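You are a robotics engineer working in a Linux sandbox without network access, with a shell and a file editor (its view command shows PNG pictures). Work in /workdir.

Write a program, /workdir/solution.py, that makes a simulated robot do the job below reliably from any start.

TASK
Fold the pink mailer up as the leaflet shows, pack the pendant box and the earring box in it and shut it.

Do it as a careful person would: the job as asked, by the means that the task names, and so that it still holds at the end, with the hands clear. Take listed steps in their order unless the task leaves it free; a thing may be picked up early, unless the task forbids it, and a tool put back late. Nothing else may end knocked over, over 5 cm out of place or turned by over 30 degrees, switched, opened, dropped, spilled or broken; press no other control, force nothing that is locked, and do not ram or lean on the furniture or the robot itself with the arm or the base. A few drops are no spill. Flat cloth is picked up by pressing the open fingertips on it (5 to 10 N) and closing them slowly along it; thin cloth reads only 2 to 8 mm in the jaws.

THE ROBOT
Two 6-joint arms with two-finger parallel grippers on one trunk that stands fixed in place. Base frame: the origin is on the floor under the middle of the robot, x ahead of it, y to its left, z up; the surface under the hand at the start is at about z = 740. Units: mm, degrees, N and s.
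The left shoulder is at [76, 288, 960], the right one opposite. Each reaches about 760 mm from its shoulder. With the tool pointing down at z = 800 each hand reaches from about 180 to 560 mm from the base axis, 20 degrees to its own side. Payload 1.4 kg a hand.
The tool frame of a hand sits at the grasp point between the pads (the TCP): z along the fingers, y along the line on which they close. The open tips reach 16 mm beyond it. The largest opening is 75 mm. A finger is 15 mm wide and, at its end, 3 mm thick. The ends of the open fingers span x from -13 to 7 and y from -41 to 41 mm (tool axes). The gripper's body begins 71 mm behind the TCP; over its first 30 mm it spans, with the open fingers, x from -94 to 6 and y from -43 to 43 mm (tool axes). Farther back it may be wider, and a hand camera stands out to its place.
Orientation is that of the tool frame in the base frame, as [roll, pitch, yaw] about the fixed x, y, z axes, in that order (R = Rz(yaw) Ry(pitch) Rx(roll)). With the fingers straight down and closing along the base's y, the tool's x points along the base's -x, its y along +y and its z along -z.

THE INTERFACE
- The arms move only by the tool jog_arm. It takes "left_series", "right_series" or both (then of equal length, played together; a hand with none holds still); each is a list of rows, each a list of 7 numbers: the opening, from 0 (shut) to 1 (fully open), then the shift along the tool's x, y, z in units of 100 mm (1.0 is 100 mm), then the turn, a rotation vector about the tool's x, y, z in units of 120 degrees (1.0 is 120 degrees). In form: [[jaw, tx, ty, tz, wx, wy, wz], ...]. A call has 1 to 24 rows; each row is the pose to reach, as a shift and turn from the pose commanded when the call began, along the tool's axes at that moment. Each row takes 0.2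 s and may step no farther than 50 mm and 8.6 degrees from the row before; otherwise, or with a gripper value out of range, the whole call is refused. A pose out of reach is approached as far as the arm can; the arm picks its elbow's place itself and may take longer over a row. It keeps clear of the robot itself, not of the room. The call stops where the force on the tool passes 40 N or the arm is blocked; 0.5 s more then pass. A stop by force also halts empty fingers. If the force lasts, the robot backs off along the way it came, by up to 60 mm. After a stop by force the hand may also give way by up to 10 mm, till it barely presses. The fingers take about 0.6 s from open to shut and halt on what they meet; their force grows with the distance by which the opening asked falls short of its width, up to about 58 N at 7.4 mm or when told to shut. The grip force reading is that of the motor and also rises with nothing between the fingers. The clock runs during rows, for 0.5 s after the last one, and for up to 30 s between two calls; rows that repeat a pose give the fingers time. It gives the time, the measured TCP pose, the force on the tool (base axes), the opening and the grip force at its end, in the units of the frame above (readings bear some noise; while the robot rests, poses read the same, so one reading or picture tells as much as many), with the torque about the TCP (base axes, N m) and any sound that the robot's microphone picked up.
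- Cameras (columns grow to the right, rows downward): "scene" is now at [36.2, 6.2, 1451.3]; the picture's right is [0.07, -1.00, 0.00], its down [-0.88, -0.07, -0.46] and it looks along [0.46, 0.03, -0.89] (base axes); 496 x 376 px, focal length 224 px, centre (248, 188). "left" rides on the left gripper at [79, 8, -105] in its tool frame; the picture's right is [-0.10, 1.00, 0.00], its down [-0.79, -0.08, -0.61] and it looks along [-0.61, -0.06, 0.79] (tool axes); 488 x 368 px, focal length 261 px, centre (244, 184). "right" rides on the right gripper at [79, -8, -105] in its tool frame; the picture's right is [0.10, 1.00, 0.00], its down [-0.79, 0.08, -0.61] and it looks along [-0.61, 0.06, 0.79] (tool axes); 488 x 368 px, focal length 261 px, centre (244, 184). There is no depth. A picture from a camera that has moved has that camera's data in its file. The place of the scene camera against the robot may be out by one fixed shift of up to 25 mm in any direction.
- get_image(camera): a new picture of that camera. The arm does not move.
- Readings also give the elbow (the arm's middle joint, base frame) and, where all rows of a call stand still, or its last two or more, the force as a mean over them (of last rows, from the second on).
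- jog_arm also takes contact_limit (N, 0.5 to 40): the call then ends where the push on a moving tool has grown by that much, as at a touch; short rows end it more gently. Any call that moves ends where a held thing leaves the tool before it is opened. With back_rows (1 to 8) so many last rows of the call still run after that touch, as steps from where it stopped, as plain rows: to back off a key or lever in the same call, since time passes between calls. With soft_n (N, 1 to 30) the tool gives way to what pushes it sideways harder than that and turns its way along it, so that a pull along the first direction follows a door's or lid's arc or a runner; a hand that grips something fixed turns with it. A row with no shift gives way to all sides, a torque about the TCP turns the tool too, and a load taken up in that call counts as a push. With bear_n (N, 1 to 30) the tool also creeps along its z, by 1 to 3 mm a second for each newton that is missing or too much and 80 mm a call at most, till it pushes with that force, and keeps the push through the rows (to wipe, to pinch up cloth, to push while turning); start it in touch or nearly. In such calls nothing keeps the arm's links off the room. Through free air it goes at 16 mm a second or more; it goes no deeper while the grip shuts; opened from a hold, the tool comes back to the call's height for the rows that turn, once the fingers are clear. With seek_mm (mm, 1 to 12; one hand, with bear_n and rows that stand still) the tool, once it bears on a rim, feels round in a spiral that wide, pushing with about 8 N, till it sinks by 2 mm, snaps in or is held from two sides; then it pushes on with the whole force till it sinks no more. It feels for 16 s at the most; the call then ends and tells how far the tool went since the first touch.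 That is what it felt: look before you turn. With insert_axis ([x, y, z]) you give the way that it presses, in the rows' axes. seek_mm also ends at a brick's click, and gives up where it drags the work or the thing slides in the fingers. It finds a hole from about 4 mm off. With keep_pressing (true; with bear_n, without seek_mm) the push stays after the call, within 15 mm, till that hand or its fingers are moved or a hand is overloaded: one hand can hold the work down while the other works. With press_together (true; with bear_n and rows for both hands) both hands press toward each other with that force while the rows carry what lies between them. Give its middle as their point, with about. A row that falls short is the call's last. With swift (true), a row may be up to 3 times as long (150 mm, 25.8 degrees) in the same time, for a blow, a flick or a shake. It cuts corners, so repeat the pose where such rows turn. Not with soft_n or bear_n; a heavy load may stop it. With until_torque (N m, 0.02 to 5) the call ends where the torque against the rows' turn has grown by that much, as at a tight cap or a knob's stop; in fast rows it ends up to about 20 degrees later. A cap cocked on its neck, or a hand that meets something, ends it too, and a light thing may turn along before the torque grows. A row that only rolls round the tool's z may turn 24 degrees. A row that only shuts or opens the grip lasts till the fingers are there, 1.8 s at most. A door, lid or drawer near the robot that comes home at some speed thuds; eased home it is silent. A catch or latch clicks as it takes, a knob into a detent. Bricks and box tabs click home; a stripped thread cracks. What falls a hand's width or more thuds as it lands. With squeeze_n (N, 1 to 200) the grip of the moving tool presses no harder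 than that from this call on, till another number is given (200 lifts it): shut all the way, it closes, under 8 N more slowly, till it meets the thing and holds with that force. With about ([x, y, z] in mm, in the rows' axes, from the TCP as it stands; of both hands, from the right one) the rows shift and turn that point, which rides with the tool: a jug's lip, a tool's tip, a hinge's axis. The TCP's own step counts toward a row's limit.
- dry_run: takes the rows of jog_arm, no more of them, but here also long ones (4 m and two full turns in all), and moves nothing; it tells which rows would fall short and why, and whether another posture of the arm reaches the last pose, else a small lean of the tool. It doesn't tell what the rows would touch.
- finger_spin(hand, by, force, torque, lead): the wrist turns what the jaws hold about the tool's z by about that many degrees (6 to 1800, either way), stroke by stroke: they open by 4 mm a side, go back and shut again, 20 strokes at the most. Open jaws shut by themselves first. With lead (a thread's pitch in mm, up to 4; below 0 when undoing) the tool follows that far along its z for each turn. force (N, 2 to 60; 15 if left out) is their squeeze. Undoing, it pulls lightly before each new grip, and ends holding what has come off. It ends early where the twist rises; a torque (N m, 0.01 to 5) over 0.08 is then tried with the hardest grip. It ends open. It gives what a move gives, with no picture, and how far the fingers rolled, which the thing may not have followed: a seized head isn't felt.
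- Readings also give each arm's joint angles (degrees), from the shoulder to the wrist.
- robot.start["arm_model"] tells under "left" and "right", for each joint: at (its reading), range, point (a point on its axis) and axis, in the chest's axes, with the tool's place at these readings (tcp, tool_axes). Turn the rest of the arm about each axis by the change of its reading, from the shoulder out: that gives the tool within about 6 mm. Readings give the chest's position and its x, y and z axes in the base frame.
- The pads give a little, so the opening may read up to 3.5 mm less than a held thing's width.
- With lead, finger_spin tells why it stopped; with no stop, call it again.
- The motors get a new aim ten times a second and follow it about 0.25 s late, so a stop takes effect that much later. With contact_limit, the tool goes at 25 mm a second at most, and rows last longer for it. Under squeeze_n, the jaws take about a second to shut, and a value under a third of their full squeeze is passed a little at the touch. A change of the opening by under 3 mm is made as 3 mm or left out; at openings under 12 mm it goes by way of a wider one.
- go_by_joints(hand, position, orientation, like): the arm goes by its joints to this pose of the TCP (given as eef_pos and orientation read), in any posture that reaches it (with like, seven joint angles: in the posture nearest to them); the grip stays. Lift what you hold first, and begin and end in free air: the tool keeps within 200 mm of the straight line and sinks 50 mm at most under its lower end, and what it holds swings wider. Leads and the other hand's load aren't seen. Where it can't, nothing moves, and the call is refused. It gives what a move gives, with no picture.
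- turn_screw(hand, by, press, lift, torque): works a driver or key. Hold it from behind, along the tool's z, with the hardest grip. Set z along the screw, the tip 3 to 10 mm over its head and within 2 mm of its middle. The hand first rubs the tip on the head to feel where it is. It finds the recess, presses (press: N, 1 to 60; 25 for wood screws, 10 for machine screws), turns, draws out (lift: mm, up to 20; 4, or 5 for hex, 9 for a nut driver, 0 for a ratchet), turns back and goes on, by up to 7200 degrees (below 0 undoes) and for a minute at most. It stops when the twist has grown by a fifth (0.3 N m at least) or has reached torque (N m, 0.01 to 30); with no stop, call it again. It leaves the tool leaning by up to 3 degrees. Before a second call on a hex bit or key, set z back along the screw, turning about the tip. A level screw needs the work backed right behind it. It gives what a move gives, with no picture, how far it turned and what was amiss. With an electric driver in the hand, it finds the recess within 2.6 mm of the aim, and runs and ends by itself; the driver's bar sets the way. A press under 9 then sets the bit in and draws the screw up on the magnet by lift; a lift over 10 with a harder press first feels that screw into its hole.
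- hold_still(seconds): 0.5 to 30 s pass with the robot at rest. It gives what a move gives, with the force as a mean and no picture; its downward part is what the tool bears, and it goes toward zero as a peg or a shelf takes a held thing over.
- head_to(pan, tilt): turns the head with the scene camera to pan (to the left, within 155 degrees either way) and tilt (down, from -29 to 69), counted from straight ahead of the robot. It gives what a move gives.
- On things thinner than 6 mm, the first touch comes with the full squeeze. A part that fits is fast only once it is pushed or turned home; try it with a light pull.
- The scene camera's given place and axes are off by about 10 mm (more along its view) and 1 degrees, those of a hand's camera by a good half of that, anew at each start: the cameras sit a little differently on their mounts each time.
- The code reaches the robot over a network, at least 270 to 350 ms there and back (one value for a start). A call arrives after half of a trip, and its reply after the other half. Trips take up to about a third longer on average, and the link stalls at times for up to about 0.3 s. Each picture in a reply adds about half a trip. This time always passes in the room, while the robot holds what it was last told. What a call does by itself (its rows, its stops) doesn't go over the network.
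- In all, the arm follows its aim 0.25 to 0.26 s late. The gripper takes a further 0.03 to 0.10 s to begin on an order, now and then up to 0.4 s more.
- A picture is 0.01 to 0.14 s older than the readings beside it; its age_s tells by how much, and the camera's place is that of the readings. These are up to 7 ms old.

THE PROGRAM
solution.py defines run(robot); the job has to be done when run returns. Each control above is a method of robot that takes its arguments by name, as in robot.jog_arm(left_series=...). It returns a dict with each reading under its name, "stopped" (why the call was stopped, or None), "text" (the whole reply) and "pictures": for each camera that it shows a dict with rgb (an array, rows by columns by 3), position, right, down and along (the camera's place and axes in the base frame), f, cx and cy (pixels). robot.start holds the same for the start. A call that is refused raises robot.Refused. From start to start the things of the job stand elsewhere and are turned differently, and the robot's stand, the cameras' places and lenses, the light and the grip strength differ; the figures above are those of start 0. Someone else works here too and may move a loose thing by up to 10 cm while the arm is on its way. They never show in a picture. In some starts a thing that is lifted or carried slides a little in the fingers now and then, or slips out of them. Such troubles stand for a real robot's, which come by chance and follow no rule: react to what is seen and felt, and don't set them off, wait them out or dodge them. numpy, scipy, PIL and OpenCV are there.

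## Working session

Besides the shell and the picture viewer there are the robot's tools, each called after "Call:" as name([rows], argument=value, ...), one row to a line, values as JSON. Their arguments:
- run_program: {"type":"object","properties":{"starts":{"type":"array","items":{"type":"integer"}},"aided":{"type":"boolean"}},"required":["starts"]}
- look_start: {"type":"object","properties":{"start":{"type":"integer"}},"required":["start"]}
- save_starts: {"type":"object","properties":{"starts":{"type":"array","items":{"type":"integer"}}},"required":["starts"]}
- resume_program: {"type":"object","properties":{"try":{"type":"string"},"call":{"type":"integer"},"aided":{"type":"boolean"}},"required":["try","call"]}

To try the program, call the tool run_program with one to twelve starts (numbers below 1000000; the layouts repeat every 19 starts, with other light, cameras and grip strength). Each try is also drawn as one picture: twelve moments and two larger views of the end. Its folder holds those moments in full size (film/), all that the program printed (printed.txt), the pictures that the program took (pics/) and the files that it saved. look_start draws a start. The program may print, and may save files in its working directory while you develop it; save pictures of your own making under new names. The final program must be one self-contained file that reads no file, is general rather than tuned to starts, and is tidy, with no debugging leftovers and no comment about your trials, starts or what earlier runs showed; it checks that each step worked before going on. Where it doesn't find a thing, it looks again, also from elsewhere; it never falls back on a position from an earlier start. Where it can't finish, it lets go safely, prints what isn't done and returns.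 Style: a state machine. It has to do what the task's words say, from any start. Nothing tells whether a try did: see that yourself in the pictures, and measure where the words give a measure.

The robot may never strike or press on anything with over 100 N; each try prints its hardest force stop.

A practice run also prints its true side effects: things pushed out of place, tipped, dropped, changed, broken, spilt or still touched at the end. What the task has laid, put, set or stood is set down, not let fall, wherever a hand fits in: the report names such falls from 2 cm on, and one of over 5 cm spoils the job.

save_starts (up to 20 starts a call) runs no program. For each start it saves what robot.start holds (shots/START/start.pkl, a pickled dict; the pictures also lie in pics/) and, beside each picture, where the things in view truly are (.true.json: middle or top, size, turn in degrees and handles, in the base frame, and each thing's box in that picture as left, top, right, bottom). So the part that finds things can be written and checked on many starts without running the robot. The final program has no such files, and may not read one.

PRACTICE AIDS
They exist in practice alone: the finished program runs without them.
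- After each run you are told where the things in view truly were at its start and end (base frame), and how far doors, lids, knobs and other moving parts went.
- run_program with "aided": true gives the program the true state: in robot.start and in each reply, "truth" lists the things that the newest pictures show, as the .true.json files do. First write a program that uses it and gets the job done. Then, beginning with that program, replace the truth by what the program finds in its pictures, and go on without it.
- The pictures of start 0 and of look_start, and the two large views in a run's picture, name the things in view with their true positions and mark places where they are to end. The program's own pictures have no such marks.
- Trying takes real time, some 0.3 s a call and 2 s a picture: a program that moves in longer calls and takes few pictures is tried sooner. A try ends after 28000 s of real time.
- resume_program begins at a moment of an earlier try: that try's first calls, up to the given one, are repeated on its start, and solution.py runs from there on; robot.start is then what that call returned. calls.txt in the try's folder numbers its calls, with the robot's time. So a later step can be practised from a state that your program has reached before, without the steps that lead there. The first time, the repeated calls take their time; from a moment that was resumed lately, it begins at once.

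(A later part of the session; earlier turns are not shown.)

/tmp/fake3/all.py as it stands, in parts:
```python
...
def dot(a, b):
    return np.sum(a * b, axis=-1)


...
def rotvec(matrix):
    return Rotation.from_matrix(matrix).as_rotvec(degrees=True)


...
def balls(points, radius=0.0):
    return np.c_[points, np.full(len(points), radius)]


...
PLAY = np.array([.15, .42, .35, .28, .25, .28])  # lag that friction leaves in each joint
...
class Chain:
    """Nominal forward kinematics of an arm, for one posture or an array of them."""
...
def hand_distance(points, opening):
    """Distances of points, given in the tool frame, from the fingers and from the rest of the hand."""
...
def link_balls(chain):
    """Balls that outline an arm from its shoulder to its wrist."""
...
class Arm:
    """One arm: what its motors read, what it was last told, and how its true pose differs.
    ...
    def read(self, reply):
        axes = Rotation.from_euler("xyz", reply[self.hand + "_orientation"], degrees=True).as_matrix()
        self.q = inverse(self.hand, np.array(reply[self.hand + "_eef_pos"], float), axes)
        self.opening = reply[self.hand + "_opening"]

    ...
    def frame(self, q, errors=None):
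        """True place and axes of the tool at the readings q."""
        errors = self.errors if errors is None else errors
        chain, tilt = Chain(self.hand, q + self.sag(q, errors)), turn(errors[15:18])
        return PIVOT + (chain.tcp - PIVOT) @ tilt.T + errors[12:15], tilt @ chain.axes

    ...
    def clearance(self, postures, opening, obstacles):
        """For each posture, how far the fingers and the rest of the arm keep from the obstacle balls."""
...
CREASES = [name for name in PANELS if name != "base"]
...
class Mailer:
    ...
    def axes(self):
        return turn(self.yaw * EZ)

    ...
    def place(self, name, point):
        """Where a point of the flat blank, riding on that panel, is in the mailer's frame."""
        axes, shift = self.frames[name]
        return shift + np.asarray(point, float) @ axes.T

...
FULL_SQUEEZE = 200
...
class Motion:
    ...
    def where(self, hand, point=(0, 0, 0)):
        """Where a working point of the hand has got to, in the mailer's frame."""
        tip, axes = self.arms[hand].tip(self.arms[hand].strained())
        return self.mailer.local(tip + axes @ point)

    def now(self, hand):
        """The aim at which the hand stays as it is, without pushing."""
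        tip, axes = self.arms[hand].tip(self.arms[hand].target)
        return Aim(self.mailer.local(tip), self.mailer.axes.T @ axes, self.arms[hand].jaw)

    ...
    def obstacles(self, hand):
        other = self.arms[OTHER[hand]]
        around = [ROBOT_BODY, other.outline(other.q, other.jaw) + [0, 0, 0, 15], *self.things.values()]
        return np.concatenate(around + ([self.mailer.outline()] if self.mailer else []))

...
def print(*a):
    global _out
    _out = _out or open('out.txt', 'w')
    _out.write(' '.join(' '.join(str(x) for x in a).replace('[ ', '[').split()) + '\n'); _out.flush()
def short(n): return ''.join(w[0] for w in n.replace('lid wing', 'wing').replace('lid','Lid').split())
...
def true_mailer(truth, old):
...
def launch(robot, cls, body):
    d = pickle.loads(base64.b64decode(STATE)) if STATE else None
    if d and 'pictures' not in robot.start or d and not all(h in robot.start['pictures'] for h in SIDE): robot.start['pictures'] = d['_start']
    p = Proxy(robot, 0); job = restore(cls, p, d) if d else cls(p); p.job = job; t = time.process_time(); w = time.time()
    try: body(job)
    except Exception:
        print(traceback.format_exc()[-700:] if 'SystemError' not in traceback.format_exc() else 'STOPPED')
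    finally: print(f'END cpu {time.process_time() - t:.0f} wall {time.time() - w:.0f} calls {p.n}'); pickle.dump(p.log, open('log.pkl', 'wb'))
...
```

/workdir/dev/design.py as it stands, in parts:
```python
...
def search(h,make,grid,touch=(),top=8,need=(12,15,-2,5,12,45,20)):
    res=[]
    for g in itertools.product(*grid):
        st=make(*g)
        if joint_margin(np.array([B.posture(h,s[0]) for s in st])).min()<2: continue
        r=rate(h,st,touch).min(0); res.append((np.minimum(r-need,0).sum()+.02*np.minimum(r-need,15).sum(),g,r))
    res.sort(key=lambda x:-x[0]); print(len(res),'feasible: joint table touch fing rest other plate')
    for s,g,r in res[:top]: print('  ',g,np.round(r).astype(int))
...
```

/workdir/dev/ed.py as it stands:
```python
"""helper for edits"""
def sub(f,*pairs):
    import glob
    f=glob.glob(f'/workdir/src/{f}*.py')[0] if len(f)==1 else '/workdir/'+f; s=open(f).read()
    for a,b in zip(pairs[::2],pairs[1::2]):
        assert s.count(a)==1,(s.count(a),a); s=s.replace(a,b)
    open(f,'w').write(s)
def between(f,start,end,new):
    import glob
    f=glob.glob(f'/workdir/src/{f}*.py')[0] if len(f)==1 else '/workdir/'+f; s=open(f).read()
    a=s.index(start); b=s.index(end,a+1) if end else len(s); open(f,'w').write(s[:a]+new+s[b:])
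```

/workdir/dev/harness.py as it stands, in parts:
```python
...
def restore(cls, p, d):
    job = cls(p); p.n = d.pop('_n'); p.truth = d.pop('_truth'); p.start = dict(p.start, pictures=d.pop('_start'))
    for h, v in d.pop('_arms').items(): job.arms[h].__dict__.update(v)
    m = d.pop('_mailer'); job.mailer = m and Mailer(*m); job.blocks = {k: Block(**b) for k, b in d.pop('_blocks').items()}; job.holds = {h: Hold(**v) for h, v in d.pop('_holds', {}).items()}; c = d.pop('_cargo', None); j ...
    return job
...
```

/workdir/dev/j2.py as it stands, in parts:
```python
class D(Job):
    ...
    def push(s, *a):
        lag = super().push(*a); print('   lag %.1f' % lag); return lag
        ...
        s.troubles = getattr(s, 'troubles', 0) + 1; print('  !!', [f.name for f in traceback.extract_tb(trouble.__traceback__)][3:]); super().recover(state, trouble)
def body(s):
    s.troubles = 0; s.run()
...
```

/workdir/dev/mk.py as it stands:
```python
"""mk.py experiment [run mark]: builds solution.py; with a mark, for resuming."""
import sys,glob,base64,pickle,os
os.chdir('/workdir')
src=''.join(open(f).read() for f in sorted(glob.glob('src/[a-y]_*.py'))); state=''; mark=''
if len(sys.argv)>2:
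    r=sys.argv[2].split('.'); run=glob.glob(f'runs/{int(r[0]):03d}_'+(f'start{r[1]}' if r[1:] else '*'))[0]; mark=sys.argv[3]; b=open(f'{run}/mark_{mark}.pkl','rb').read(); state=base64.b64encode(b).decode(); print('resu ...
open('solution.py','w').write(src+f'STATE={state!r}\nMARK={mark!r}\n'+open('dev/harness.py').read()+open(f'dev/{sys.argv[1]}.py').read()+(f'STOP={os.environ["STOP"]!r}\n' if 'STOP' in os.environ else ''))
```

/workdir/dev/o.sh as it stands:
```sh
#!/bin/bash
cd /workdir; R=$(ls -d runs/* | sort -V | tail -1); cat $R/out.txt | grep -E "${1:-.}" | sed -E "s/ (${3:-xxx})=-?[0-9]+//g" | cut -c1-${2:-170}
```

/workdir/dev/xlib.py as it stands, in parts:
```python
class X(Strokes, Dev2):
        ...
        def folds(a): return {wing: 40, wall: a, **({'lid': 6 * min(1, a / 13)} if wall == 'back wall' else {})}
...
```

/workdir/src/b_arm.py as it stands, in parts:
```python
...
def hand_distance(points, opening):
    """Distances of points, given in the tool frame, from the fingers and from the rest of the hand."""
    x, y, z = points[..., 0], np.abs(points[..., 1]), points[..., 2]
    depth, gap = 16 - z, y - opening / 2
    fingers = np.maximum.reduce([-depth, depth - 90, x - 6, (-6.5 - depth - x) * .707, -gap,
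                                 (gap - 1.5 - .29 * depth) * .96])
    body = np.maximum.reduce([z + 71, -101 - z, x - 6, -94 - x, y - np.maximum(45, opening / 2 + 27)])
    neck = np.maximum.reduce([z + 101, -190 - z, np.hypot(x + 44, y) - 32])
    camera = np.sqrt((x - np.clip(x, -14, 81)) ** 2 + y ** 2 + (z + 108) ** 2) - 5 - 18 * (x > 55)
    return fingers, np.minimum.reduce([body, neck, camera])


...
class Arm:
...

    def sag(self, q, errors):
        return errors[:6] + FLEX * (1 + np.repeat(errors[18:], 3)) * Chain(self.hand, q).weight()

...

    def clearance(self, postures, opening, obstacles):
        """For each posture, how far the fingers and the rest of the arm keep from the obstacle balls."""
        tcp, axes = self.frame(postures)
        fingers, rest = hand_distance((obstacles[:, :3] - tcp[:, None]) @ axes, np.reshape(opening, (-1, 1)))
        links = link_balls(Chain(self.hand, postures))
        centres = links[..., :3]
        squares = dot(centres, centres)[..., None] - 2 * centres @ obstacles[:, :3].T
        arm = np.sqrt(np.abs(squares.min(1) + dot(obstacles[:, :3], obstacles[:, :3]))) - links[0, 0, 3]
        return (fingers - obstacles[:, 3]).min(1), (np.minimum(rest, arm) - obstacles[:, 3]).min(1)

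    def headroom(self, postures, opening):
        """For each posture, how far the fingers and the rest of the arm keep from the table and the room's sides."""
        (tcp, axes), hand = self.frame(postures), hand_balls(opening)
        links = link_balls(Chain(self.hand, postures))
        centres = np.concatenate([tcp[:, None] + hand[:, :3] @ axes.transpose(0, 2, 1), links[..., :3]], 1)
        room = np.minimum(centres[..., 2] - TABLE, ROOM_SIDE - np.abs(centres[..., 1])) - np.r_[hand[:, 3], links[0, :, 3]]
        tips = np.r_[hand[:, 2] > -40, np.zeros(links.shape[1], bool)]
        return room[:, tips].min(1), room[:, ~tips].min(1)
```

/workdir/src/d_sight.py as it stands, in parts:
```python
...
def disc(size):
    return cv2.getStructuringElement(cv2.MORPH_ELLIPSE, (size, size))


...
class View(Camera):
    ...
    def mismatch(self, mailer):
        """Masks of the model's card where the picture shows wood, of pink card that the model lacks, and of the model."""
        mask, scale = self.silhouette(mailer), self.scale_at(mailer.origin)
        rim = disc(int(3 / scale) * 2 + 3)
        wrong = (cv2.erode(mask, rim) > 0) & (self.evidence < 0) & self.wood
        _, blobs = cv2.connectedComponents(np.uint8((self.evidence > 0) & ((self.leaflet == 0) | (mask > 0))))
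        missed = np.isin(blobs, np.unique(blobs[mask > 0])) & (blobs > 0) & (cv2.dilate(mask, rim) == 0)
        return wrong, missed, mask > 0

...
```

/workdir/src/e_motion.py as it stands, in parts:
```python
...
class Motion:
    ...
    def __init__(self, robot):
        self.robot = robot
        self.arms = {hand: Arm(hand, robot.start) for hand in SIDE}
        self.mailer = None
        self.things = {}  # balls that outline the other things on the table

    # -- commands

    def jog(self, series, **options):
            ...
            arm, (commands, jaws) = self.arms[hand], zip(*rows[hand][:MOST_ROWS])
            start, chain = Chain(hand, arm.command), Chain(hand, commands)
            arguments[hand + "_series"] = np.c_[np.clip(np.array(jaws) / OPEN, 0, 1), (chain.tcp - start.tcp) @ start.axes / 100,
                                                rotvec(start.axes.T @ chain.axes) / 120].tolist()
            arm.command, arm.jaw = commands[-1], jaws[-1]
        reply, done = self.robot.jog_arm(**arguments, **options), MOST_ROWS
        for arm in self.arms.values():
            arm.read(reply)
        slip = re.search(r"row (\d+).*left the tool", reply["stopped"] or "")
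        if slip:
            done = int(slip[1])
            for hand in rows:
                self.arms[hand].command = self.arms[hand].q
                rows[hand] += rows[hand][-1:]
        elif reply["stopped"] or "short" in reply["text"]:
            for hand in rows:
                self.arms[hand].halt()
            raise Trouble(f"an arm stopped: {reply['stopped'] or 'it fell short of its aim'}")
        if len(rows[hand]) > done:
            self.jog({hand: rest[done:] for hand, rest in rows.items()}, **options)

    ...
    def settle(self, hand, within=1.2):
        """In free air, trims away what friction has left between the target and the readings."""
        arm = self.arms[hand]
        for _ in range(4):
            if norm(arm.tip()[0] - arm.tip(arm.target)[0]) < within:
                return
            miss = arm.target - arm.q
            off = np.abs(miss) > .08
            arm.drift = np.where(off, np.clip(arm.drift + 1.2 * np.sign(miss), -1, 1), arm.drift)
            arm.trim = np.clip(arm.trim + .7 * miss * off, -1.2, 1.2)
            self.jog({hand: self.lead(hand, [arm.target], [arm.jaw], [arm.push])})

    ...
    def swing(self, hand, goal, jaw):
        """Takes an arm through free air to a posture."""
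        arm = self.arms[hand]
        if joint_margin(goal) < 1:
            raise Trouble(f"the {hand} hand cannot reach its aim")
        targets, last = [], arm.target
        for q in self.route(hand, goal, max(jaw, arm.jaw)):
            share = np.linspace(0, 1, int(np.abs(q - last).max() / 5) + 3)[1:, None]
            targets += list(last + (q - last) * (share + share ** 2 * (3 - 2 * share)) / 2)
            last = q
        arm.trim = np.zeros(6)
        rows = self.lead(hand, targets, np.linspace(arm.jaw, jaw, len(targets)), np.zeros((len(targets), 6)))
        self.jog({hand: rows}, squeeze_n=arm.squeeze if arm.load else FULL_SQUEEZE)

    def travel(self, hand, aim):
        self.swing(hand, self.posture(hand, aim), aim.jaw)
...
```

Call:
resume_program(try="084_start13", call=365)

```text
start 13: the program ran to its end; ended at 1038 s after 26 calls; force stops 0; side effects: mailer is still touched; mailer front is still touched; picture: runs/088_start13/film.png
truly, at the start (base frame, mm): pink mailer middle [338.0, 166.0, 741.0], turned -113.0 degrees; pendant box middle [403.0, -161.0, 757.0], turned 126.0 degrees; pink mailer inside top [342.0, 164.0, 743.0], turned -113.0 degrees; earring box middle [487.0, -99.0, 757.0], turned 126.0 degrees; pink mailer front wall middle [260.0, 200.0, 741.0], turned to 0.0 degrees (shut 90.0, open 0.0); pink mailer left outer wall middle [386.0, 276.0, 741.0], turned to -0.0 degrees (shut 90.0, open 0.0); pink mailer left front ear middle [304.0, 299.0, 741.0], turned to -0.0 degrees (shut 90.0, open 0.0); pink mailer back wall middle [417.0, 132.0, 741.0], turned to -0.0 degrees (shut 90.0, open 0.0); pink mailer left wall top middle [400.0, 308.0, 741.0], turned to 0.0 degrees (shut 90.0, open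 0.0); pink mailer left back ear middle [459.0, 232.0, 741.0], turned to 0.0 degrees (shut 90.0, open 0.0); pink mailer right front ear middle [218.0, 100.0, 741.0], turned to -0.0 degrees (shut 90.0, open 0.0); pink mailer right outer wall middle [291.0, 56.0, 741.0], turned to -0.0 degrees (shut 90.0, open 0.0); pink mailer left inner wall middle [414.0, 339.0, 741.0], turned to 0.0 degrees (shut 90.0, open 0.0); pink mailer right back ear middle [372.0, 33.0, 741.0], turned to 0.0 degrees (shut 90.0, open 0.0); pink mailer right wall top middle [277.0, 24.0, 741.0], turned to 0.0 degrees (shut 90.0, open 0.0); pink mailer lid middle [494.0, 98.0, 741.0], turned to -0.0 degrees (shut 90.0, open 0.0)
truly, at the end (base frame, mm): pink mailer middle [379.0, 199.0, 741.0], turned -89.0 degrees; pendant box middle [403.0, -161.0, 757.0], turned 126.0 degrees; pink mailer inside top [383.0, 199.0, 743.0], turned -89.0 degrees; earring box middle [487.0, -99.0, 757.0], turned 126.0 degrees; pink mailer right front ear middle [349.0, 113.0, 773.0], turned to 89.5 degrees (shut 90.0, open 0.0); pink mailer right outer wall middle [381.0, 110.0, 773.0], turned to 89.8 degrees (shut 90.0, open 0.0); pink mailer right inner wall middle [381.0, 117.0, 776.0], turned to 106.4 degrees (shut 90.0, open 0.0); pink mailer right wall top middle [381.0, 114.0, 806.0], turned to 72.7 degrees (shut 90.0, open 0.0); pink mailer front wall middle [324.0, 198.0, 773.0], turned to 87.1 degrees (shut 90.0, open 0.0); pink mailer left front ear middle [321.0, 306.0, 772.0], turned to 0.0 degrees (shut 90.0, open 0.0); pink mailer right back ear middle [415.0, 114.0, 774.0], turned to 89.5 degrees (shut 90.0, open 0.0); pink mailer left outer wall middle [377.0, 319.0, 742.0], turned to 0.2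 degrees (shut 90.0, open 0.0); pink mailer back wall middle [437.0, 200.0, 773.0], turned to 83.3 degrees (shut 90.0, open 0.0); pink mailer left back ear middle [441.0, 308.0, 771.0], turned to -16.7 degrees (shut 90.0, open 0.0); pink mailer right lid wing middle [464.0, 100.0, 852.0], turned to 1.0 degrees (shut 90.0, open 0.0); pink mailer left inner wall middle [375.0, 388.0, 742.0], turned to -0.0 degrees (shut 90.0, open 0.0)
truly, parts that move: pink mailer front wall turns from 90 (shut) to 0 (open) degrees: 0 at the start, 0 to 87.3 on the way, 87.1 at the end; pink mailer left outer wall turns from 90 (shut) to 0 (open) degrees: -0 at the start, -0 to 0.2 on the way, 0.2 at the end; pink mailer left front ear turns from 90 (shut) to 0 (open) degrees: -0 at the start, -0 to -0 on the way, 0 at the end; pink mailer back wall turns from 90 (shut) to 0 (open) degrees: -0 at the start, -0 to 83.3 on the way, 83.3 at the end; pink mailer left wall top turns from 90 (shut) to 0 (open) degrees: 0 at the start, 0 to 0.1 on the way, 0.1 at the end; pink mailer left back ear turns from 90 (shut) to 0 (open) degrees: 0 at the start, -16.7 to 0 on the way, -16.7 at the end; pink mailer right front ear turns from 90 (shut) to 0 (open) degrees: -0 at the start, -0 to 90 on the way, 89.5 at the end; pink mailer right outer wall turns from 90 (shut) to 0 (open) degrees: -0 at the start, -0 to 90.4 on the way, 89.8 at the end
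```

```bash
cd /workdir; dev/o.sh . 330
```

```text
21 roll the right wall [call 365 t 992 cpu 0]
plan r cost [0 0 0 2 5 6 5 6] lean 30 to 180 cam -180
grip r 16.8
grip r 8.7
q [59.6 53.8 77.4 28.5 113.1 54.2] cmd [59.6 55.3 77.5 30.2 112.7 54.1] [342.2 118.5 749.9]
every row is in reach
hold q [59.6 53.8 77.5 28.4 113.1 54.2] sum 159.7 cmd sum 162.9 [349.1, 128.8, 764.6] 8.7 []
open q [59.6 53.7 77.4 29. 113.6 54.1] sum 160.1 cmd sum 162.9 [349.9, 126.2, 765.4] 29.4 ["an: row 1 (row 1: the arm can't take that pose from this posture; short by 0.0 mm and 3.0 degrees)"]
every row is in reach
still q [59.6 53.7 77.4 29. 113.6 54.1] sum 160.1 cmd sum 162.9 [349.9, 126.1, 765.4] 29.7 []
still q [59.6 53.7 77.4 29. 113.6 54.1] sum 160.1 cmd sum 162.9 [349.9, 126.1, 765.4] 29.7 []
still q [59.6 53.7 77.4 29. 113.6 54.1] sum 160.1 cmd sum 162.9 [349.9, 126.1, 765.4] 29.7 []
open q [59.6 53.7 77.3 29.5 114. 54.1] sum 160.5 cmd sum 162.9 [349.8, 124.5, 765.4] 44.4 []
shut q [59.6 53.7 77.4 29.3 113.9 54.2] sum 160.4 cmd sum 162.9 [349.8, 125.3, 765.8] 22.5 []
open q [59.6 53.6 77.5 28.5 113.5 54. ] sum 159.6 cmd sum 162.9 [350.6, 128.3, 766.1] 44.4 []
shut q [59.6 53.8 77. 29.2 113.5 54.2] sum 160.0 cmd sum 162.9 [350.3, 127.8, 766.5] 22.5 []
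open3 q [59.6 53.7 77.5 28.3 113.5 54.2] sum 159.5 cmd sum 162.9 [350.8, 128.4, 765.3] 44.4 []
shut3 q [59.5 53.7 77.1 28.7 113.4 54.2] sum 159.5 cmd sum 162.9 [351.0, 129.2, 766.8] 22.5 []
open3 q [59.6 53.7 77.1 28.7 113.4 54.2] sum 159.5 cmd sum 162.9 [350.8, 129.3, 766.8] 44.4 []
shut3 q [59.5 53.7 77.2 28.6 113.2 54.2] sum 159.5 cmd sum 162.9 [350.6, 129.5, 766.7] 22.5 []
STOPPED
END cpu 0 wall 33 calls 376
```

```bash
cd /workdir && cat dev/j1.py > dev/j2.py; cat >> dev/j2.py <<'E'
class E(D):
    def grip(s, h, jaw, squeeze=FULL_SQUEEZE):
        a = s.arms[h]; before = a.q.copy()
        try: o = super().grip(h, jaw, squeeze)
        except Trouble: a.command, a.target, a.push = s.keep; o = a.opening
        c, m, b = Chain(h, a.command), Chain(h, a.q), Chain(h, before)
        print('grip', jaw, 'lag before: pos', c.tcp - b.tcp, 'rot', rotvec(c.axes @ b.axes.T), 'after: pos', c.tcp - m.tcp, 'rot', rotvec(c.axes @ m.axes.T))
        return o
    def jog(s, series, **o):
        a = s.arms['right']; s.keep = a.command.copy(), a.target.copy(), a.push.copy()
        super().jog(series, **o)
        c, m = Chain('right', a.command - PLAY * a.drift), Chain('right', a.q)
        print('   ', s.robot.n, 'lag pos', c.tcp - m.tcp, 'rot', rotvec(c.axes @ m.axes.T), 'tip', s.where('right'))
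    def settle(s, h, within):
        if within == 2: raise SystemError('stop')
        super().settle(h, within)
def run(robot): launch(robot, E, body)
E
python3 dev/mk.py j2 84.13 21
```

```text
resume 084_start13 call 365
```

Call:
resume_program(try="084_start13", call=365)

```text
start 13: the program ran to its end; ended at 1023 s after 12 calls; force stops 0; side effects: mailer is still touched; mailer front is still touched; picture: runs/089_start13/film.png
truly, at the start (base frame, mm): pink mailer middle [338.0, 166.0, 741.0], turned -113.0 degrees; pendant box middle [403.0, -161.0, 757.0], turned 126.0 degrees; pink mailer inside top [342.0, 164.0, 743.0], turned -113.0 degrees; earring box middle [487.0, -99.0, 757.0], turned 126.0 degrees; pink mailer front wall middle [260.0, 200.0, 741.0], turned to 0.0 degrees (shut 90.0, open 0.0); pink mailer left outer wall middle [386.0, 276.0, 741.0], turned to -0.0 degrees (shut 90.0, open 0.0); pink mailer left front ear middle [304.0, 299.0, 741.0], turned to -0.0 degrees (shut 90.0, open 0.0); pink mailer back wall middle [417.0, 132.0, 741.0], turned to -0.0 degrees (shut 90.0, open 0.0); pink mailer left wall top middle [400.0, 308.0, 741.0], turned to 0.0 degrees (shut 90.0, open 0.0); pink mailer left back ear middle [459.0, 232.0, 741.0], turned to 0.0 degrees (shut 90.0, open 0.0); pink mailer right front ear middle [218.0, 100.0, 741.0], turned to -0.0 degrees (shut 90.0, open 0.0); pink mailer right outer wall middle [291.0, 56.0, 741.0], turned to -0.0 degrees (shut 90.0, open 0.0); pink mailer left inner wall middle [414.0, 339.0, 741.0], turned to 0.0 degrees (shut 90.0, open 0.0); pink mailer right back ear middle [372.0, 33.0, 741.0], turned to 0.0 degrees (shut 90.0, open 0.0); pink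 mailer right wall top middle [277.0, 24.0, 741.0], turned to 0.0 degrees (shut 90.0, open 0.0); pink mailer lid middle [494.0, 98.0, 741.0], turned to -0.0 degrees (shut 90.0, open 0.0)
truly, at the end (base frame, mm): pink mailer middle [379.0, 199.0, 741.0], turned -89.0 degrees; pink mailer inside top [383.0, 199.0, 743.0], turned -89.0 degrees; earring box middle [487.0, -99.0, 757.0], turned 126.0 degrees; pink mailer right wall top middle [380.0, 113.0, 806.0], turned to 69.4 degrees (shut 90.0, open 0.0); pink mailer front wall middle [323.0, 198.0, 773.0], turned to 87.0 degrees (shut 90.0, open 0.0); pink mailer left front ear middle [321.0, 306.0, 772.0], turned to 0.0 degrees (shut 90.0, open 0.0); pink mailer right inner wall middle [380.0, 117.0, 776.0], turned to 109.2 degrees (shut 90.0, open 0.0); pink mailer right outer wall middle [380.0, 110.0, 773.0], turned to 89.8 degrees (shut 90.0, open 0.0); pink mailer right front ear middle [348.0, 113.0, 773.0], turned to 89.5 degrees (shut 90.0, open 0.0); pink mailer right back ear middle [414.0, 114.0, 774.0], turned to 89.5 degrees (shut 90.0, open 0.0); pink mailer left outer wall middle [377.0, 319.0, 742.0], turned to 0.2 degrees (shut 90.0, open 0.0); pink mailer right lid wing middle [462.0, 100.0, 852.0], turned to 1.0 degrees (shut 90.0, open 0.0); pink mailer back wall middle [436.0, 199.0, 773.0], turned to 83.4 degrees (shut 90.0, open 0.0); pink mailer lid middle [461.0, 200.0, 852.0], turned to -17.2 degrees (shut 90.0, open 0.0); pink mailer left back ear middle [441.0, 307.0, 771.0], turned to -16.7 degrees (shut 90.0, open 0.0); pink mailer left inner wall middle [376.0, 388.0, 742.0], turned to -0.0 degrees (shut 90.0, open 0.0)
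truly, parts that move: pink mailer front wall turns from 90 (shut) to 0 (open) degrees: 0 at the start, 0 to 87.3 on the way, 87 at the end; pink mailer left outer wall turns from 90 (shut) to 0 (open) degrees: -0 at the start, -0 to 0.2 on the way, 0.2 at the end; pink mailer left front ear turns from 90 (shut) to 0 (open) degrees: -0 at the start, -0 to -0 on the way, 0 at the end; pink mailer back wall turns from 90 (shut) to 0 (open) degrees: -0 at the start, -0 to 83.5 on the way, 83.4 at the end; pink mailer left wall top turns from 90 (shut) to 0 (open) degrees: 0 at the start, 0 to 0.1 on the way, 0.1 at the end; pink mailer left back ear turns from 90 (shut) to 0 (open) degrees: 0 at the start, -16.7 to 0 on the way, -16.7 at the end; pink mailer right front ear turns from 90 (shut) to 0 (open) degrees: -0 at the start, -0 to 90 on the way, 89.5 at the end; pink mailer right outer wall turns from 90 (shut) to 0 (open) degrees: -0 at the start, -0 to 90.4 on the way, 89.8 at the end
```

```bash
cd /workdir; dev/o.sh . 200
```

```text
21 roll the right wall [call 365 t 992 cpu 0]
plan r cost [0 0 0 2 5 6 5 6] lean 30 to 180 cam -180
366 lag pos [0.8 0.2 0.1] rot [0.1 0.3 -0.3] tip [ -9.1 -207.9 61.5]
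368 lag pos [0.6 0.8 1.1] rot [-0. 0.1 -0.1] tip [ -8.8 -208.4 60.4]
369 lag pos [-4.5 -0.4 -11.1] rot [-1.2 1.3 0.5] tip [-9.1 -86.3 73. ]
370 lag pos [-3.2 -8.7 -8.5] rot [-2.3 1. 0.1] tip [-4.4 -74.2 41.7]
371 lag pos [-2.5 -2.7 -5.4] rot [-0.7 1.2 0.3] tip [-5. -81.4 38.9]
grip r 17.1
grip 0 lag before: pos [-3.4 -6.1 -10. ] rot [-2. 0.9 0. ] after: pos [-2.7 -0.1 -6.9] rot [-0.3 1.2 0.2]
372 lag pos [-2.9 -5.8 -5.9] rot [-1.4 1.1 0.1] tip [-4.6 -77.7 39.1]
grip 56 lag before: pos [-2.7 -0.1 -6.9] rot [-0.3 1.2 0.2] after: pos [-3.1 -3.2 -7.4] rot [-1.1 1.1 0.1]
373 lag pos [-5.9 -9.4 -9.3] rot [-2.5 1.8 0.4] tip [-12.1 -84.6 6.9]
374 lag pos [-4.5 -9.6 -10.2] rot [-2.3 1.7 0.3] tip [-13.7 -84.5 7.9]
grip r 8.7
grip 0 lag before: pos [-8. -10.8 -14.2] rot [-2.8 2. 0.2] after: pos [-6.6 -11. -15.1] rot [-2.7 1.9 0.1]
TEXT 375 ["right hand out of reach, approached as far as the arm can: row 1 (row 1: the arm can't take that pose from this posture; short by 0.0 mm and 3.0 degre"]
right q [59. 54. 0. 77. 28. 113. 54.] from [60. 54. 77. 29. 113. 54.] to [60. 55. 77. 30. 113. 54.] at [351.2, 128.2, 765.5] F [0.2, 0.2, -0.3] rows 1
grip 30 lag before: pos [-6.6 -11. -15.1] rot [-2.7 1.9 0.1] after: pos [-9. -9.7 -15.6] rot [-2.8 2.1 0.4]
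376 lag pos [3.5 4. 0.1] rot [-2.7 2.2 0.5] tip [-50. -87.3 76.9]
377 lag pos [3.3 5.5 -1.2] rot [-2.8 2. 0.5] tip [ 4.5 -88.9 82.3]
STOPPED
END cpu 0 wall 21 calls 377
```

```bash
cd /workdir && python3 dev/mis.py 84.7:364:376 84.13:380:384 84.18:374:378 84.10:165:168
```

```text
(no output)
```

View /workdir/v/a.png

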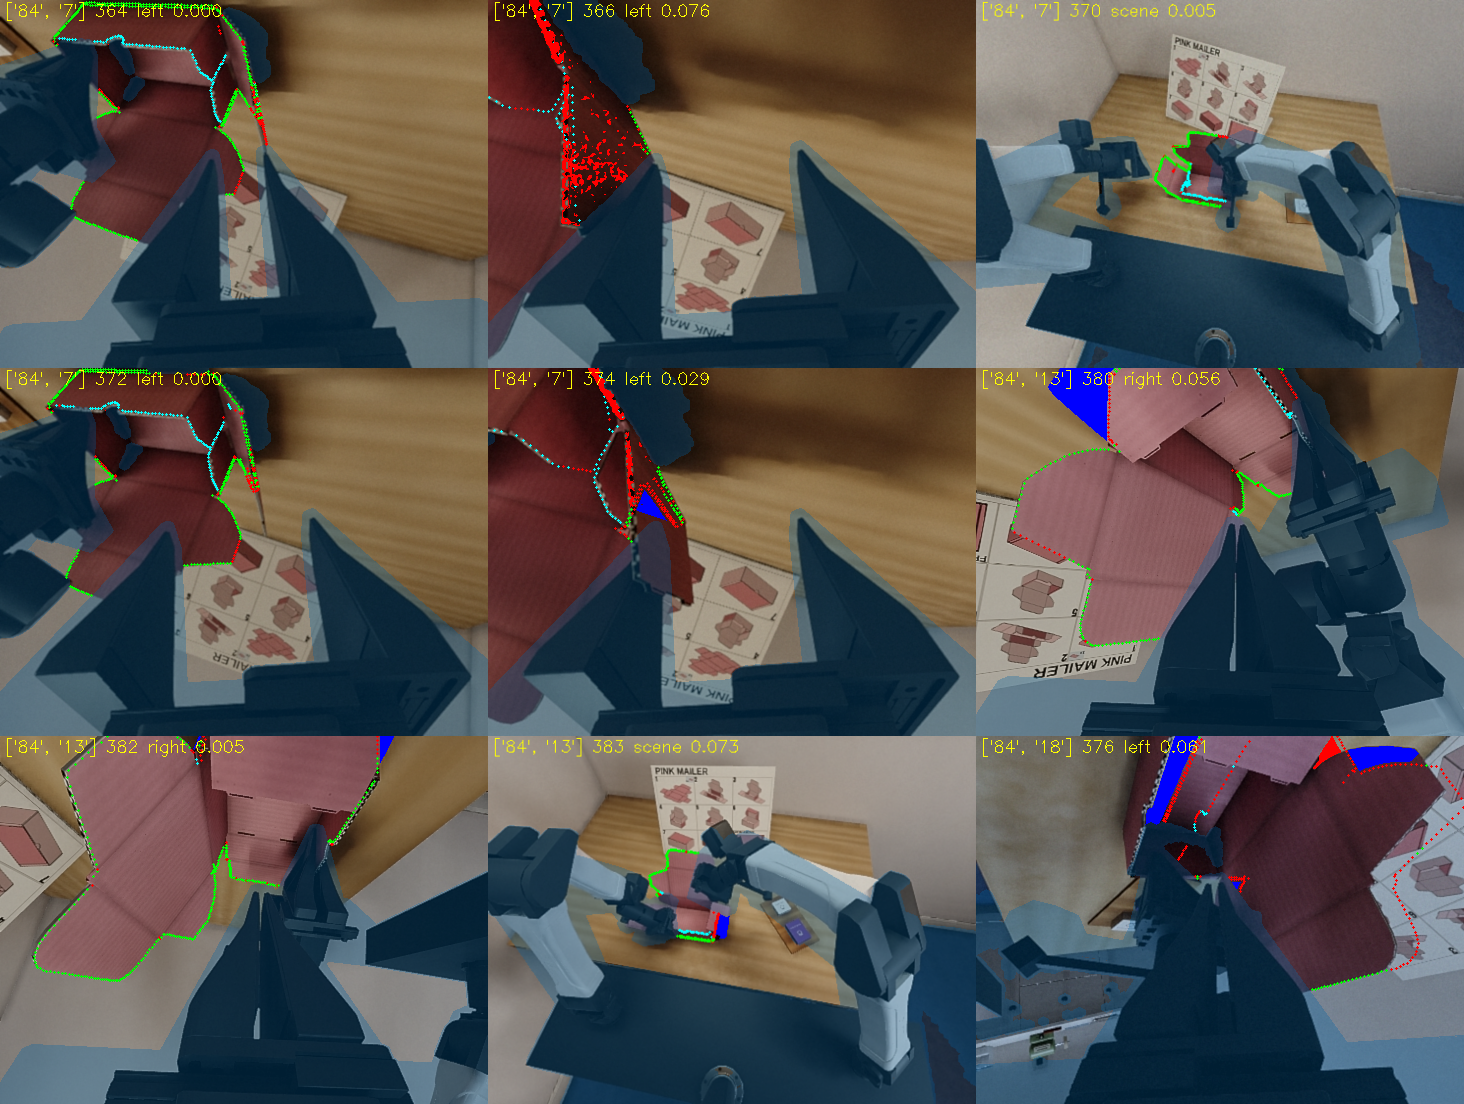

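```bash
cd /workdir && python3 - <<'E'
exec(open('/workdir/dev/ed.py').read())
sub('b','''    def sag(self, q, errors):''','''    def resume(self):
        """In free air, a lag that friction does not explain shows that the robot has changed its command."""
        expected = self.q + PLAY * self.drift
        changed = (np.abs(self.command - expected - self.trim) > 2 * PLAY + .25).any()
        if changed:
            self.command, self.trim = expected, np.zeros(6)
        return changed

    def sag(self, q, errors):''')
between('b','    def clearance(self','    def headroom','''    def clearance(self, postures, opening, obstacles):
        """For each posture, how far the fingers and the rest of the arm keep from the obstacle balls."""
        (tcp, axes), links = self.frame(postures), link_balls(Chain(self.hand, postures))
        tcp, axes, links, points, radii = map(np.float32, (tcp, axes, links, obstacles[:, :3], obstacles[:, 3]))
        found = []
        for batch in np.array_split(np.arange(len(tcp)), min(len(tcp), len(tcp) * len(points) // 40000 + 1)):
            fingers, rest = hand_distance((points - tcp[batch, None]) @ axes[batch], float(opening))
            centres = links[batch, :, :3]
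            squares = (dot(centres, centres)[..., None] - 2 * centres @ points.T).min(1) + dot(points, points)
            rest = np.minimum(rest, np.sqrt(np.abs(squares)) - links[0, 0, 3])
            found.append([(fingers - radii).min(1), (rest - radii).min(1)])
        return np.concatenate(found, 1, dtype=float)

''')
sub('b','y - np.maximum(45, opening / 2 + 27)])','y - max(45, opening / 2 + 27)])')
sub('e','''        self.things = {}  # balls that outline the other things on the table
''','''        self.things = {}  # balls that outline the other things on the table
        self.clicks = 0   # how many clicks the microphone has picked up
''','''        slip = re.search(''','''        self.clicks += "".join(re.findall(r"heard: .*", reply["text"])).count("click")
        slip = re.search(''','''or "short" in reply["text"]:''','''or re.search(r"short by (?!0\\.0 mm and \\d\\.)", reply["text"]):''',
'''            miss = arm.target - arm.q
            off = np.abs(miss) > .08
            arm.drift = np.where(off, np.clip(arm.drift + 1.2 * np.sign(miss), -1, 1), arm.drift)
            arm.trim = np.clip(arm.trim + .7 * miss * off, -1.2, 1.2)
''','''            miss, changed = arm.target - arm.q, arm.resume()
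            off = np.abs(miss) > .08
            arm.drift = np.where(off, np.clip(arm.drift + 1.2 * np.sign(miss), -1, 1), arm.drift)
            arm.trim = np.clip(arm.trim + .7 * miss * off * (not changed), -1.2, 1.2)
''','''        self.jog({hand: rows}, squeeze_n=arm.squeeze if arm.load else FULL_SQUEEZE)
''','''        self.jog({hand: rows}, squeeze_n=arm.squeeze if arm.load else FULL_SQUEEZE)
        arm.resume()
''')
sub('d','''wrong = (cv2.erode(mask, rim) > 0) & (self.evidence < 0) & self.wood''','''wrong = (cv2.erode(mask, rim) > 0) & (self.evidence < 0) & self.wood & (self.bright > 55)
        wrong = cv2.morphologyEx(np.uint8(wrong), cv2.MORPH_OPEN, disc(5)) > 0''')
sub('dev/j1.py',"def body(s):","""_resume = Arm.resume
def resume(a):
    lag = a.command - a.q - PLAY * a.drift - a.trim; c = _resume(a)
    if c: print('   resync', a.hand[0], lag)
    return c
Arm.resume = resume
def body(s):""")
E
cat > dev/trace.txt <<'E'
class E(D):
    """traces the truth after each aim of a state"""
    def move(s, step=12, least=1, **aims):
        if not getattr(s, 'trace', None) or len(aims) > 1: return super().move(step, least, **aims)
        (hand, seq), = aims.items()
        for aim in seq: super().move(step, least, **{hand: [aim]}); s.note_truth(hand)
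    def grip(s, hand, *a):
        o = super().grip(hand, *a)
        if getattr(s, 'trace', None): s.note_truth(hand)
        return o
    def note_truth(s, hand):
        for cam in CAMS or ('scene', hand): s.robot.get_image(camera=cam)
        t = true_mailer(s.robot.truth.values(), s.mailer)[0]; a = s.arms[hand]
        print('    ~', s.robot.n, hand[0], 'tip', s.where(hand).round(), 'aim', s.now(hand).place.round(), 'jaw %.0f' % a.opening, 'm', (np.array([t.x - s.mailer.x, t.y - s.mailer.y, t.yaw - s.mailer.yaw]) + s.gauge).round(), *[f'{short(k)}={t.folds[k]:.0f}' for k in s.trace])
    def perform(s, state):
        if getattr(s, 'traced', 0): raise SystemError('stop')
        s.traced = re.search(TRACE[0], state.name); s.trace = s.traced and [k for k in CREASES if short(k) in TRACE[1].split()]
        super().perform(state)
def run(robot): launch(robot, E, body)
CAMS = ()
E
cat > dev/tr.sh <<'E'
#!/bin/bash
# tr.sh run mark state-regex "creases" [extra python]
cd /workdir; cat dev/j1.py dev/trace.txt > dev/j2.py; echo "TRACE=('$3','$4')" >> dev/j2.py; echo "$5" >> dev/j2.py; python3 dev/mk.py j2 $1 $2
E
chmod +x dev/tr.sh; grep -n "jaws.max\|clearance(" src/*.py | cut -c1-150; dev/tr.sh 84.13 5 push "bw L tf lw rw" "CAMS=('scene',)"
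```

```text
src/b_arm.py:194:    def clearance(self, postures, opening, obstacles):
src/e_motion.py:168:        room = [*arm.clearance(postures, jaw, obstacles), *arm.headroom(postures, jaw)]
src/f_watch.py:136:        room = np.minimum(3 * joint_margin(postures), self.arms[hand].clearance(postures, 0, ROBOT_BODY)[1])
src/g_strokes.py:48:                 lacking(np.min(arm.clearance(postures, jaw, around), 0), 30),
src/g_strokes.py:49:                 lacking(np.min(arm.clearance(postures, jaw, others), 0) - 25, 40),
src/g_strokes.py:50:                 lacking(arm.clearance(postures, jaw, mailer.outline())[1], 26)]
src/g_strokes.py:52:            terms.append(lacking(arm.clearance(postures, jaw, untouched)[0], 14))
src/g_strokes.py:54:            terms.append(3 * lacking(np.min(arm.clearance(commands, jaw, ROBOT_BODY), 0), 15))
src/g_strokes.py:68:                costs[able, k] = self.cost(hand, postures[able], jaws.max(), forces[able],
src/g_strokes.py:89:                back = np.clip(back - arm.clearance(postures, 0, pushed)[0] + .7 * mark.gap, 0, 40)
resume 084_start13 call 126
```

Call:
resume_program(try="084_start13", call=126, aided=true)

```text
start 13: the program ran to its end; ended at 334 s after 0 calls; force stops 0; side effects: mailer is still touched; picture: runs/090_start13/film.png
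truly, at the start (base frame, mm): pink mailer middle [338.0, 166.0, 741.0], turned -113.0 degrees; pendant box middle [403.0, -161.0, 757.0], turned 126.0 degrees; pink mailer inside top [342.0, 164.0, 743.0], turned -113.0 degrees; earring box middle [487.0, -99.0, 757.0], turned 126.0 degrees; pink mailer front wall middle [260.0, 200.0, 741.0], turned to 0.0 degrees (shut 90.0, open 0.0); pink mailer left outer wall middle [386.0, 276.0, 741.0], turned to -0.0 degrees (shut 90.0, open 0.0); pink mailer left front ear middle [304.0, 299.0, 741.0], turned to -0.0 degrees (shut 90.0, open 0.0); pink mailer back wall middle [417.0, 132.0, 741.0], turned to -0.0 degrees (shut 90.0, open 0.0); pink mailer left wall top middle [400.0, 308.0, 741.0], turned to 0.0 degrees (shut 90.0, open 0.0); pink mailer left back ear middle [459.0, 232.0, 741.0], turned to 0.0 degrees (shut 90.0, open 0.0); pink mailer right front ear middle [218.0, 100.0, 741.0], turned to -0.0 degrees (shut 90.0, open 0.0); pink mailer right outer wall middle [291.0, 56.0, 741.0], turned to -0.0 degrees (shut 90.0, open 0.0); pink mailer left inner wall middle [414.0, 339.0, 741.0], turned to 0.0 degrees (shut 90.0, open 0.0); pink mailer right back ear middle [372.0, 33.0, 741.0], turned to 0.0 degrees (shut 90.0, open 0.0); pink mailer right wall top middle [277.0, 24.0, 741.0], turned to 0.0 degrees (shut 90.0, open 0.0); pink mailer lid middle [494.0, 98.0, 741.0], turned to -0.0 degrees (shut 90.0, open 0.0)
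truly, at the end (base frame, mm): pink mailer middle [318.0, 196.0, 741.0], turned -87.0 degrees; pendant box middle [403.0, -161.0, 757.0], turned 126.0 degrees; pink mailer inside top [322.0, 196.0, 743.0], turned -87.0 degrees; earring box middle [487.0, -99.0, 757.0], turned 126.0 degrees; pink mailer right outer wall middle [325.0, 76.0, 742.0], turned to 0.1 degrees (shut 90.0, open 0.0); pink mailer front wall middle [233.0, 191.0, 742.0], turned to 0.1 degrees (shut 90.0, open 0.0); pink mailer right front ear middle [240.0, 82.0, 742.0], turned to 0.1 degrees (shut 90.0, open 0.0); pink mailer back wall middle [397.0, 200.0, 761.0], turned to 38.2 degrees (shut 90.0, open 0.0); pink mailer right wall top middle [326.0, 41.0, 742.0], turned to -0.0 degrees (shut 90.0, open 0.0); pink mailer right back ear middle [401.0, 91.0, 760.0], turned to 0.1 degrees (shut 90.0, open 0.0); pink mailer left lid wing middle [451.0, 302.0, 820.0], turned to 21.5 degrees (shut 90.0, open 0.0); pink mailer right inner wall middle [328.0, 7.0, 742.0], turned to -0.0 degrees (shut 90.0, open 0.0); pink mailer left outer wall middle [311.0, 315.0, 742.0], turned to 0.0 degrees (shut 90.0, open 0.0); pink mailer left front ear middle [228.0, 299.0, 742.0], turned to 0.0 degrees (shut 90.0, open 0.0); pink mailer tuck flap middle [524.0, 207.0, 864.0], turned to 0.3 degrees (shut 90.0, open 0.0); pink mailer lid middle [462.0, 203.0, 813.0], turned to 0.7 degrees (shut 90.0, open 0.0)
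truly, parts that move: pink mailer front wall turns from 90 (shut) to 0 (open) degrees: 0 at the start, 0 to 0.1 on the way, 0.1 at the end; pink mailer left outer wall turns from 90 (shut) to 0 (open) degrees: -0 at the start, -0 to 0.1 on the way, 0 at the end; pink mailer left front ear turns from 90 (shut) to 0 (open) degrees: -0 at the start, -0 to -0 on the way, 0 at the end; pink mailer back wall turns from 90 (shut) to 0 (open) degrees: -0 at the start, -0.1 to 88.8 on the way, 38.2 at the end; pink mailer left wall top turns from 90 (shut) to 0 (open) degrees: 0 at the start, 0 to 0 on the way, -0 at the end; pink mailer left back ear turns from 90 (shut) to 0 (open) degrees: 0 at the start, 0 to 0.2 on the way, 0.2 at the end; pink mailer right front ear turns from 90 (shut) to 0 (open) degrees: -0 at the start, -0 to 0.1 on the way, 0.1 at the end; pink mailer right outer wall turns from 90 (shut) to 0 (open) degrees: -0 at the start, -0 to 0.1 on the way, 0.1 at the end
```

```bash
cd /workdir; dev/o.sh . 200
```

```text
0; s.run() ~~~~~^^ File "solution.py", line 2048, in run self.perform(state) ~~~~~~~~~~~~^^^^^^^ File "solution.py", line 2403, in perform super().perform(state) ~~~~~~~~~~~~~~~^^^^^^^ File "solution.
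END cpu 0 wall 0 calls 126
```

```bash
cd /workdir && sed -i "s/job.__dict__.update(d)/job.__dict__.update(d); job.log = None/" dev/harness.py; cat runs/090*/out.txt | tail -3 | cut -c300-900
```

```text
e_mark(s, str(s.k + 1)); s.k += 1; s.attempts[state.name] += 1 ~~~~~~~~~^^^^^^^^^^^^^^^^^ File "solution.py", line 2307, in save_mark pickle.dump(d, open(f'mark_{name}.pkl', 'wb')) ~~~~~~~~~~~^^^^^^^^^^^^^^^^^^^^^^^^^^^^^^^^^^^ TypeError: cannot pickle 're.Match' object
```

```bash
cd /workdir && sed -i "s/; job.log = None//" dev/harness.py; sed -i "s/s.traced = re.search(TRACE\[0\], state.name)/s.traced = bool(re.search(TRACE[0], state.name))/" dev/trace.txt; dev/tr.sh 84.13 5 push "bw L tf lw rw" "CAMS=('scene',)"
```

```text
resume 084_start13 call 126
```

Call:
resume_program(try="084_start13", call=126, aided=true)

```text
start 13: the program ran to its end; ended at 396 s after 39 calls; force stops 0; side effects: mailer right inner is still touched; mailer flap is still touched; picture: runs/091_start13/film.png
truly, at the start (base frame, mm): pink mailer middle [338.0, 166.0, 741.0], turned -113.0 degrees; pendant box middle [403.0, -161.0, 757.0], turned 126.0 degrees; pink mailer inside top [342.0, 164.0, 743.0], turned -113.0 degrees; earring box middle [487.0, -99.0, 757.0], turned 126.0 degrees; pink mailer front wall middle [260.0, 200.0, 741.0], turned to 0.0 degrees (shut 90.0, open 0.0); pink mailer left outer wall middle [386.0, 276.0, 741.0], turned to -0.0 degrees (shut 90.0, open 0.0); pink mailer left front ear middle [304.0, 299.0, 741.0], turned to -0.0 degrees (shut 90.0, open 0.0); pink mailer back wall middle [417.0, 132.0, 741.0], turned to -0.0 degrees (shut 90.0, open 0.0); pink mailer left wall top middle [400.0, 308.0, 741.0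], turned to 0.0 degrees (shut 90.0, open 0.0); pink mailer left back ear middle [459.0, 232.0, 741.0], turned to 0.0 degrees (shut 90.0, open 0.0); pink mailer right front ear middle [218.0, 100.0, 741.0], turned to -0.0 degrees (shut 90.0, open 0.0); pink mailer right outer wall middle [291.0, 56.0, 741.0], turned to -0.0 degrees (shut 90.0, open 0.0); pink mailer left inner wall middle [414.0, 339.0, 741.0], turned to 0.0 degrees (shut 90.0, open 0.0); pink mailer right back ear middle [372.0, 33.0, 741.0], turned to 0.0 degrees (shut 90.0, open 0.0); pink mailer right wall top middle [277.0, 24.0, 741.0], turned to 0.0 degrees (shut 90.0, open 0.0); pink mailer lid middle [494.0, 98.0, 741.0], turned to -0.0 degrees (shut 90.0, open 0.0)
truly, at the end (base frame, mm): pink mailer middle [309.0, 193.0, 742.0], turned -84.0 degrees; pendant box middle [403.0, -161.0, 757.0], turned 126.0 degrees; pink mailer inside top [313.0, 193.0, 743.0], turned -84.0 degrees; earring box middle [487.0, -99.0, 757.0], turned 126.0 degrees; pink mailer right inner wall middle [328.0, 4.0, 741.0], turned to 0.7 degrees (shut 90.0, open 0.0); pink mailer right wall top middle [324.0, 39.0, 741.0], turned to -0.3 degrees (shut 90.0, open 0.0); pink mailer left lid wing middle [384.0, 300.0, 853.0], turned to 21.4 degrees (shut 90.0, open 0.0); pink mailer lid middle [401.0, 202.0, 849.0], turned to -13.8 degrees (shut 90.0, open 0.0); pink mailer right outer wall middle [321.0, 73.0, 742.0], turned to -0.4 degrees (shut 90.0, open 0.0); pink mailer left back ear middle [359.0, 307.0, 771.0], turned to -1.2 degrees (shut 90.0, open 0.0); pink mailer tuck flap middle [439.0, 206.0, 920.0], turned to -1.2 degrees (shut 90.0, open 0.0); pink mailer right back ear middle [381.0, 91.0, 771.0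], turned to -1.2 degrees (shut 90.0, open 0.0); pink mailer back wall middle [370.0, 199.0, 772.0], turned to 76.4 degrees (shut 90.0, open 0.0); pink mailer right front ear middle [236.0, 76.0, 743.0], turned to 1.4 degrees (shut 90.0, open 0.0); pink mailer right lid wing middle [411.0, 103.0, 850.0], turned to 0.1 degrees (shut 90.0, open 0.0); pink mailer left outer wall middle [297.0, 312.0, 742.0], turned to 0.3 degrees (shut 90.0, open 0.0)
truly, parts that move: pink mailer front wall turns from 90 (shut) to 0 (open) degrees: 0 at the start, 0 to 0.1 on the way, 0.1 at the end; pink mailer left outer wall turns from 90 (shut) to 0 (open) degrees: -0 at the start, -0.7 to 0.4 on the way, 0.3 at the end; pink mailer left front ear turns from 90 (shut) to 0 (open) degrees: -0 at the start, -0 to -0 on the way, 0 at the end; pink mailer back wall turns from 90 (shut) to 0 (open) degrees: -0 at the start, -0 to 136.7 on the way, 76.4 at the end; pink mailer left wall top turns from 90 (shut) to 0 (open) degrees: 0 at the start, 0 to 0.3 on the way, 0.3 at the end; pink mailer left back ear turns from 90 (shut) to 0 (open) degrees: 0 at the start, -2 to 0.2 on the way, -1.2 at the end; pink mailer right front ear turns from 90 (shut) to 0 (open) degrees: -0 at the start, -0 to 2.1 on the way, 1.4 at the end; pink mailer right outer wall turns from 90 (shut) to 0 (open) degrees: -0 at the start, -0.5 to 2.4 on the way, -0.4 at the end
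```

```bash
cd /workdir; dev/o.sh . 200
```

```text
5 push the back wall up [call 126 t 333 cpu 0]
~ 128 r tip [-14. -35. 5.] aim [-13. -35. 4.] jaw 0 m [2. 1. -0.] bw=38 L=1 tf=0 lw=22 rw=0
~ 130 r tip [-14. -37. 4.] aim [-13. -35. 4.] jaw 0 m [2. 1. -0.] bw=38 L=1 tf=0 lw=22 rw=0
~ 132 r tip [-11. -34. 32.] aim [-13. -35. 29.] jaw 0 m [2. 1. -0.] bw=38 L=1 tf=0 lw=22 rw=0
plan l cost [14 4 8 3 1 0 0 1 2 1] lean 36 to 60 cam -156
plan r cost [4] lean 24 to -60 cam -178
~ 137 r tip [ -4. -179. 7.] aim [ -4. -178. 8.] jaw 0 m [0. -0. -0.] bw=38 L=1 tf=0 lw=22 rw=0
pin at [ 0. -180.]
~ 139 r tip [ -4. -180. 4.] aim [ -4. -178. 5.] jaw 0 m [0. -0. -0.] bw=38 L=1 tf=0 lw=22 rw=0
~ 141 r tip [ -5. -177. 6.] aim [ -4. -178. 5.] jaw 0 m [0. -0. -0.] bw=38 L=1 tf=0 lw=22 rw=0
~ 145 l tip [173. 68. 42.] aim [173. 68. 42.] jaw 0 m [0. -1. 0.] bw=38 L=1 tf=0 lw=22 rw=0
~ 147 l tip [134. 66. 85.] aim [138. 68. 85.] jaw 0 m [0. -1. 0.] bw=52 L=1 tf=0 lw=22 rw=0
~ 149 l tip [101. 61. 93.] aim [101. 61. 91.] jaw 0 m [0. -1. 0.] bw=70 L=2 tf=0 lw=23 rw=0
~ 151 l tip [61. 45. 78.] aim [61. 44. 78.] jaw 0 m [0. -1. 0.] bw=92 L=3 tf=0 lw=22 rw=0
~ 153 l tip [40. 35. 70.] aim [41. 32. 53.] jaw 0 m [-3. -3. 0.] bw=103 L=-9 tf=-3 lw=22 rw=0
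~ 155 l tip [28. 32. 57.] aim [27. 26. 41.] jaw 0 m [-4. -2. 1.] bw=115 L=-15 tf=-4 lw=22 rw=0
~ 157 l tip [7. 30. 43.] aim [15. 26. 39.] jaw 0 m [-4. -3. 1.] bw=137 L=-38 tf=-4 lw=22 rw=0
~ 159 l tip [25. 28. 50.] aim [27. 26. 41.] jaw 0 m [-7. -3. 1.] bw=118 L=-22 tf=-4 lw=22 rw=0
~ 161 l tip [44. 25. 49.] aim [39. 26. 49.] jaw 0 m [-7. -3. 2.] bw=100 L=-16 tf=-1 lw=22 rw=0
~ 163 l tip [58. 42. 72.] aim [57. 42. 74.] jaw 0 m [-7. -3. 2.] bw=91 L=-14 tf=-1 lw=22 rw=0
~ 165 l tip [106. 54. 85.] aim [107. 54. 86.] jaw 0 m [-7. -3. 2.] bw=76 L=-14 tf=-1 lw=21 rw=0
STOPPED
END cpu 4 wall 38 calls 165
```

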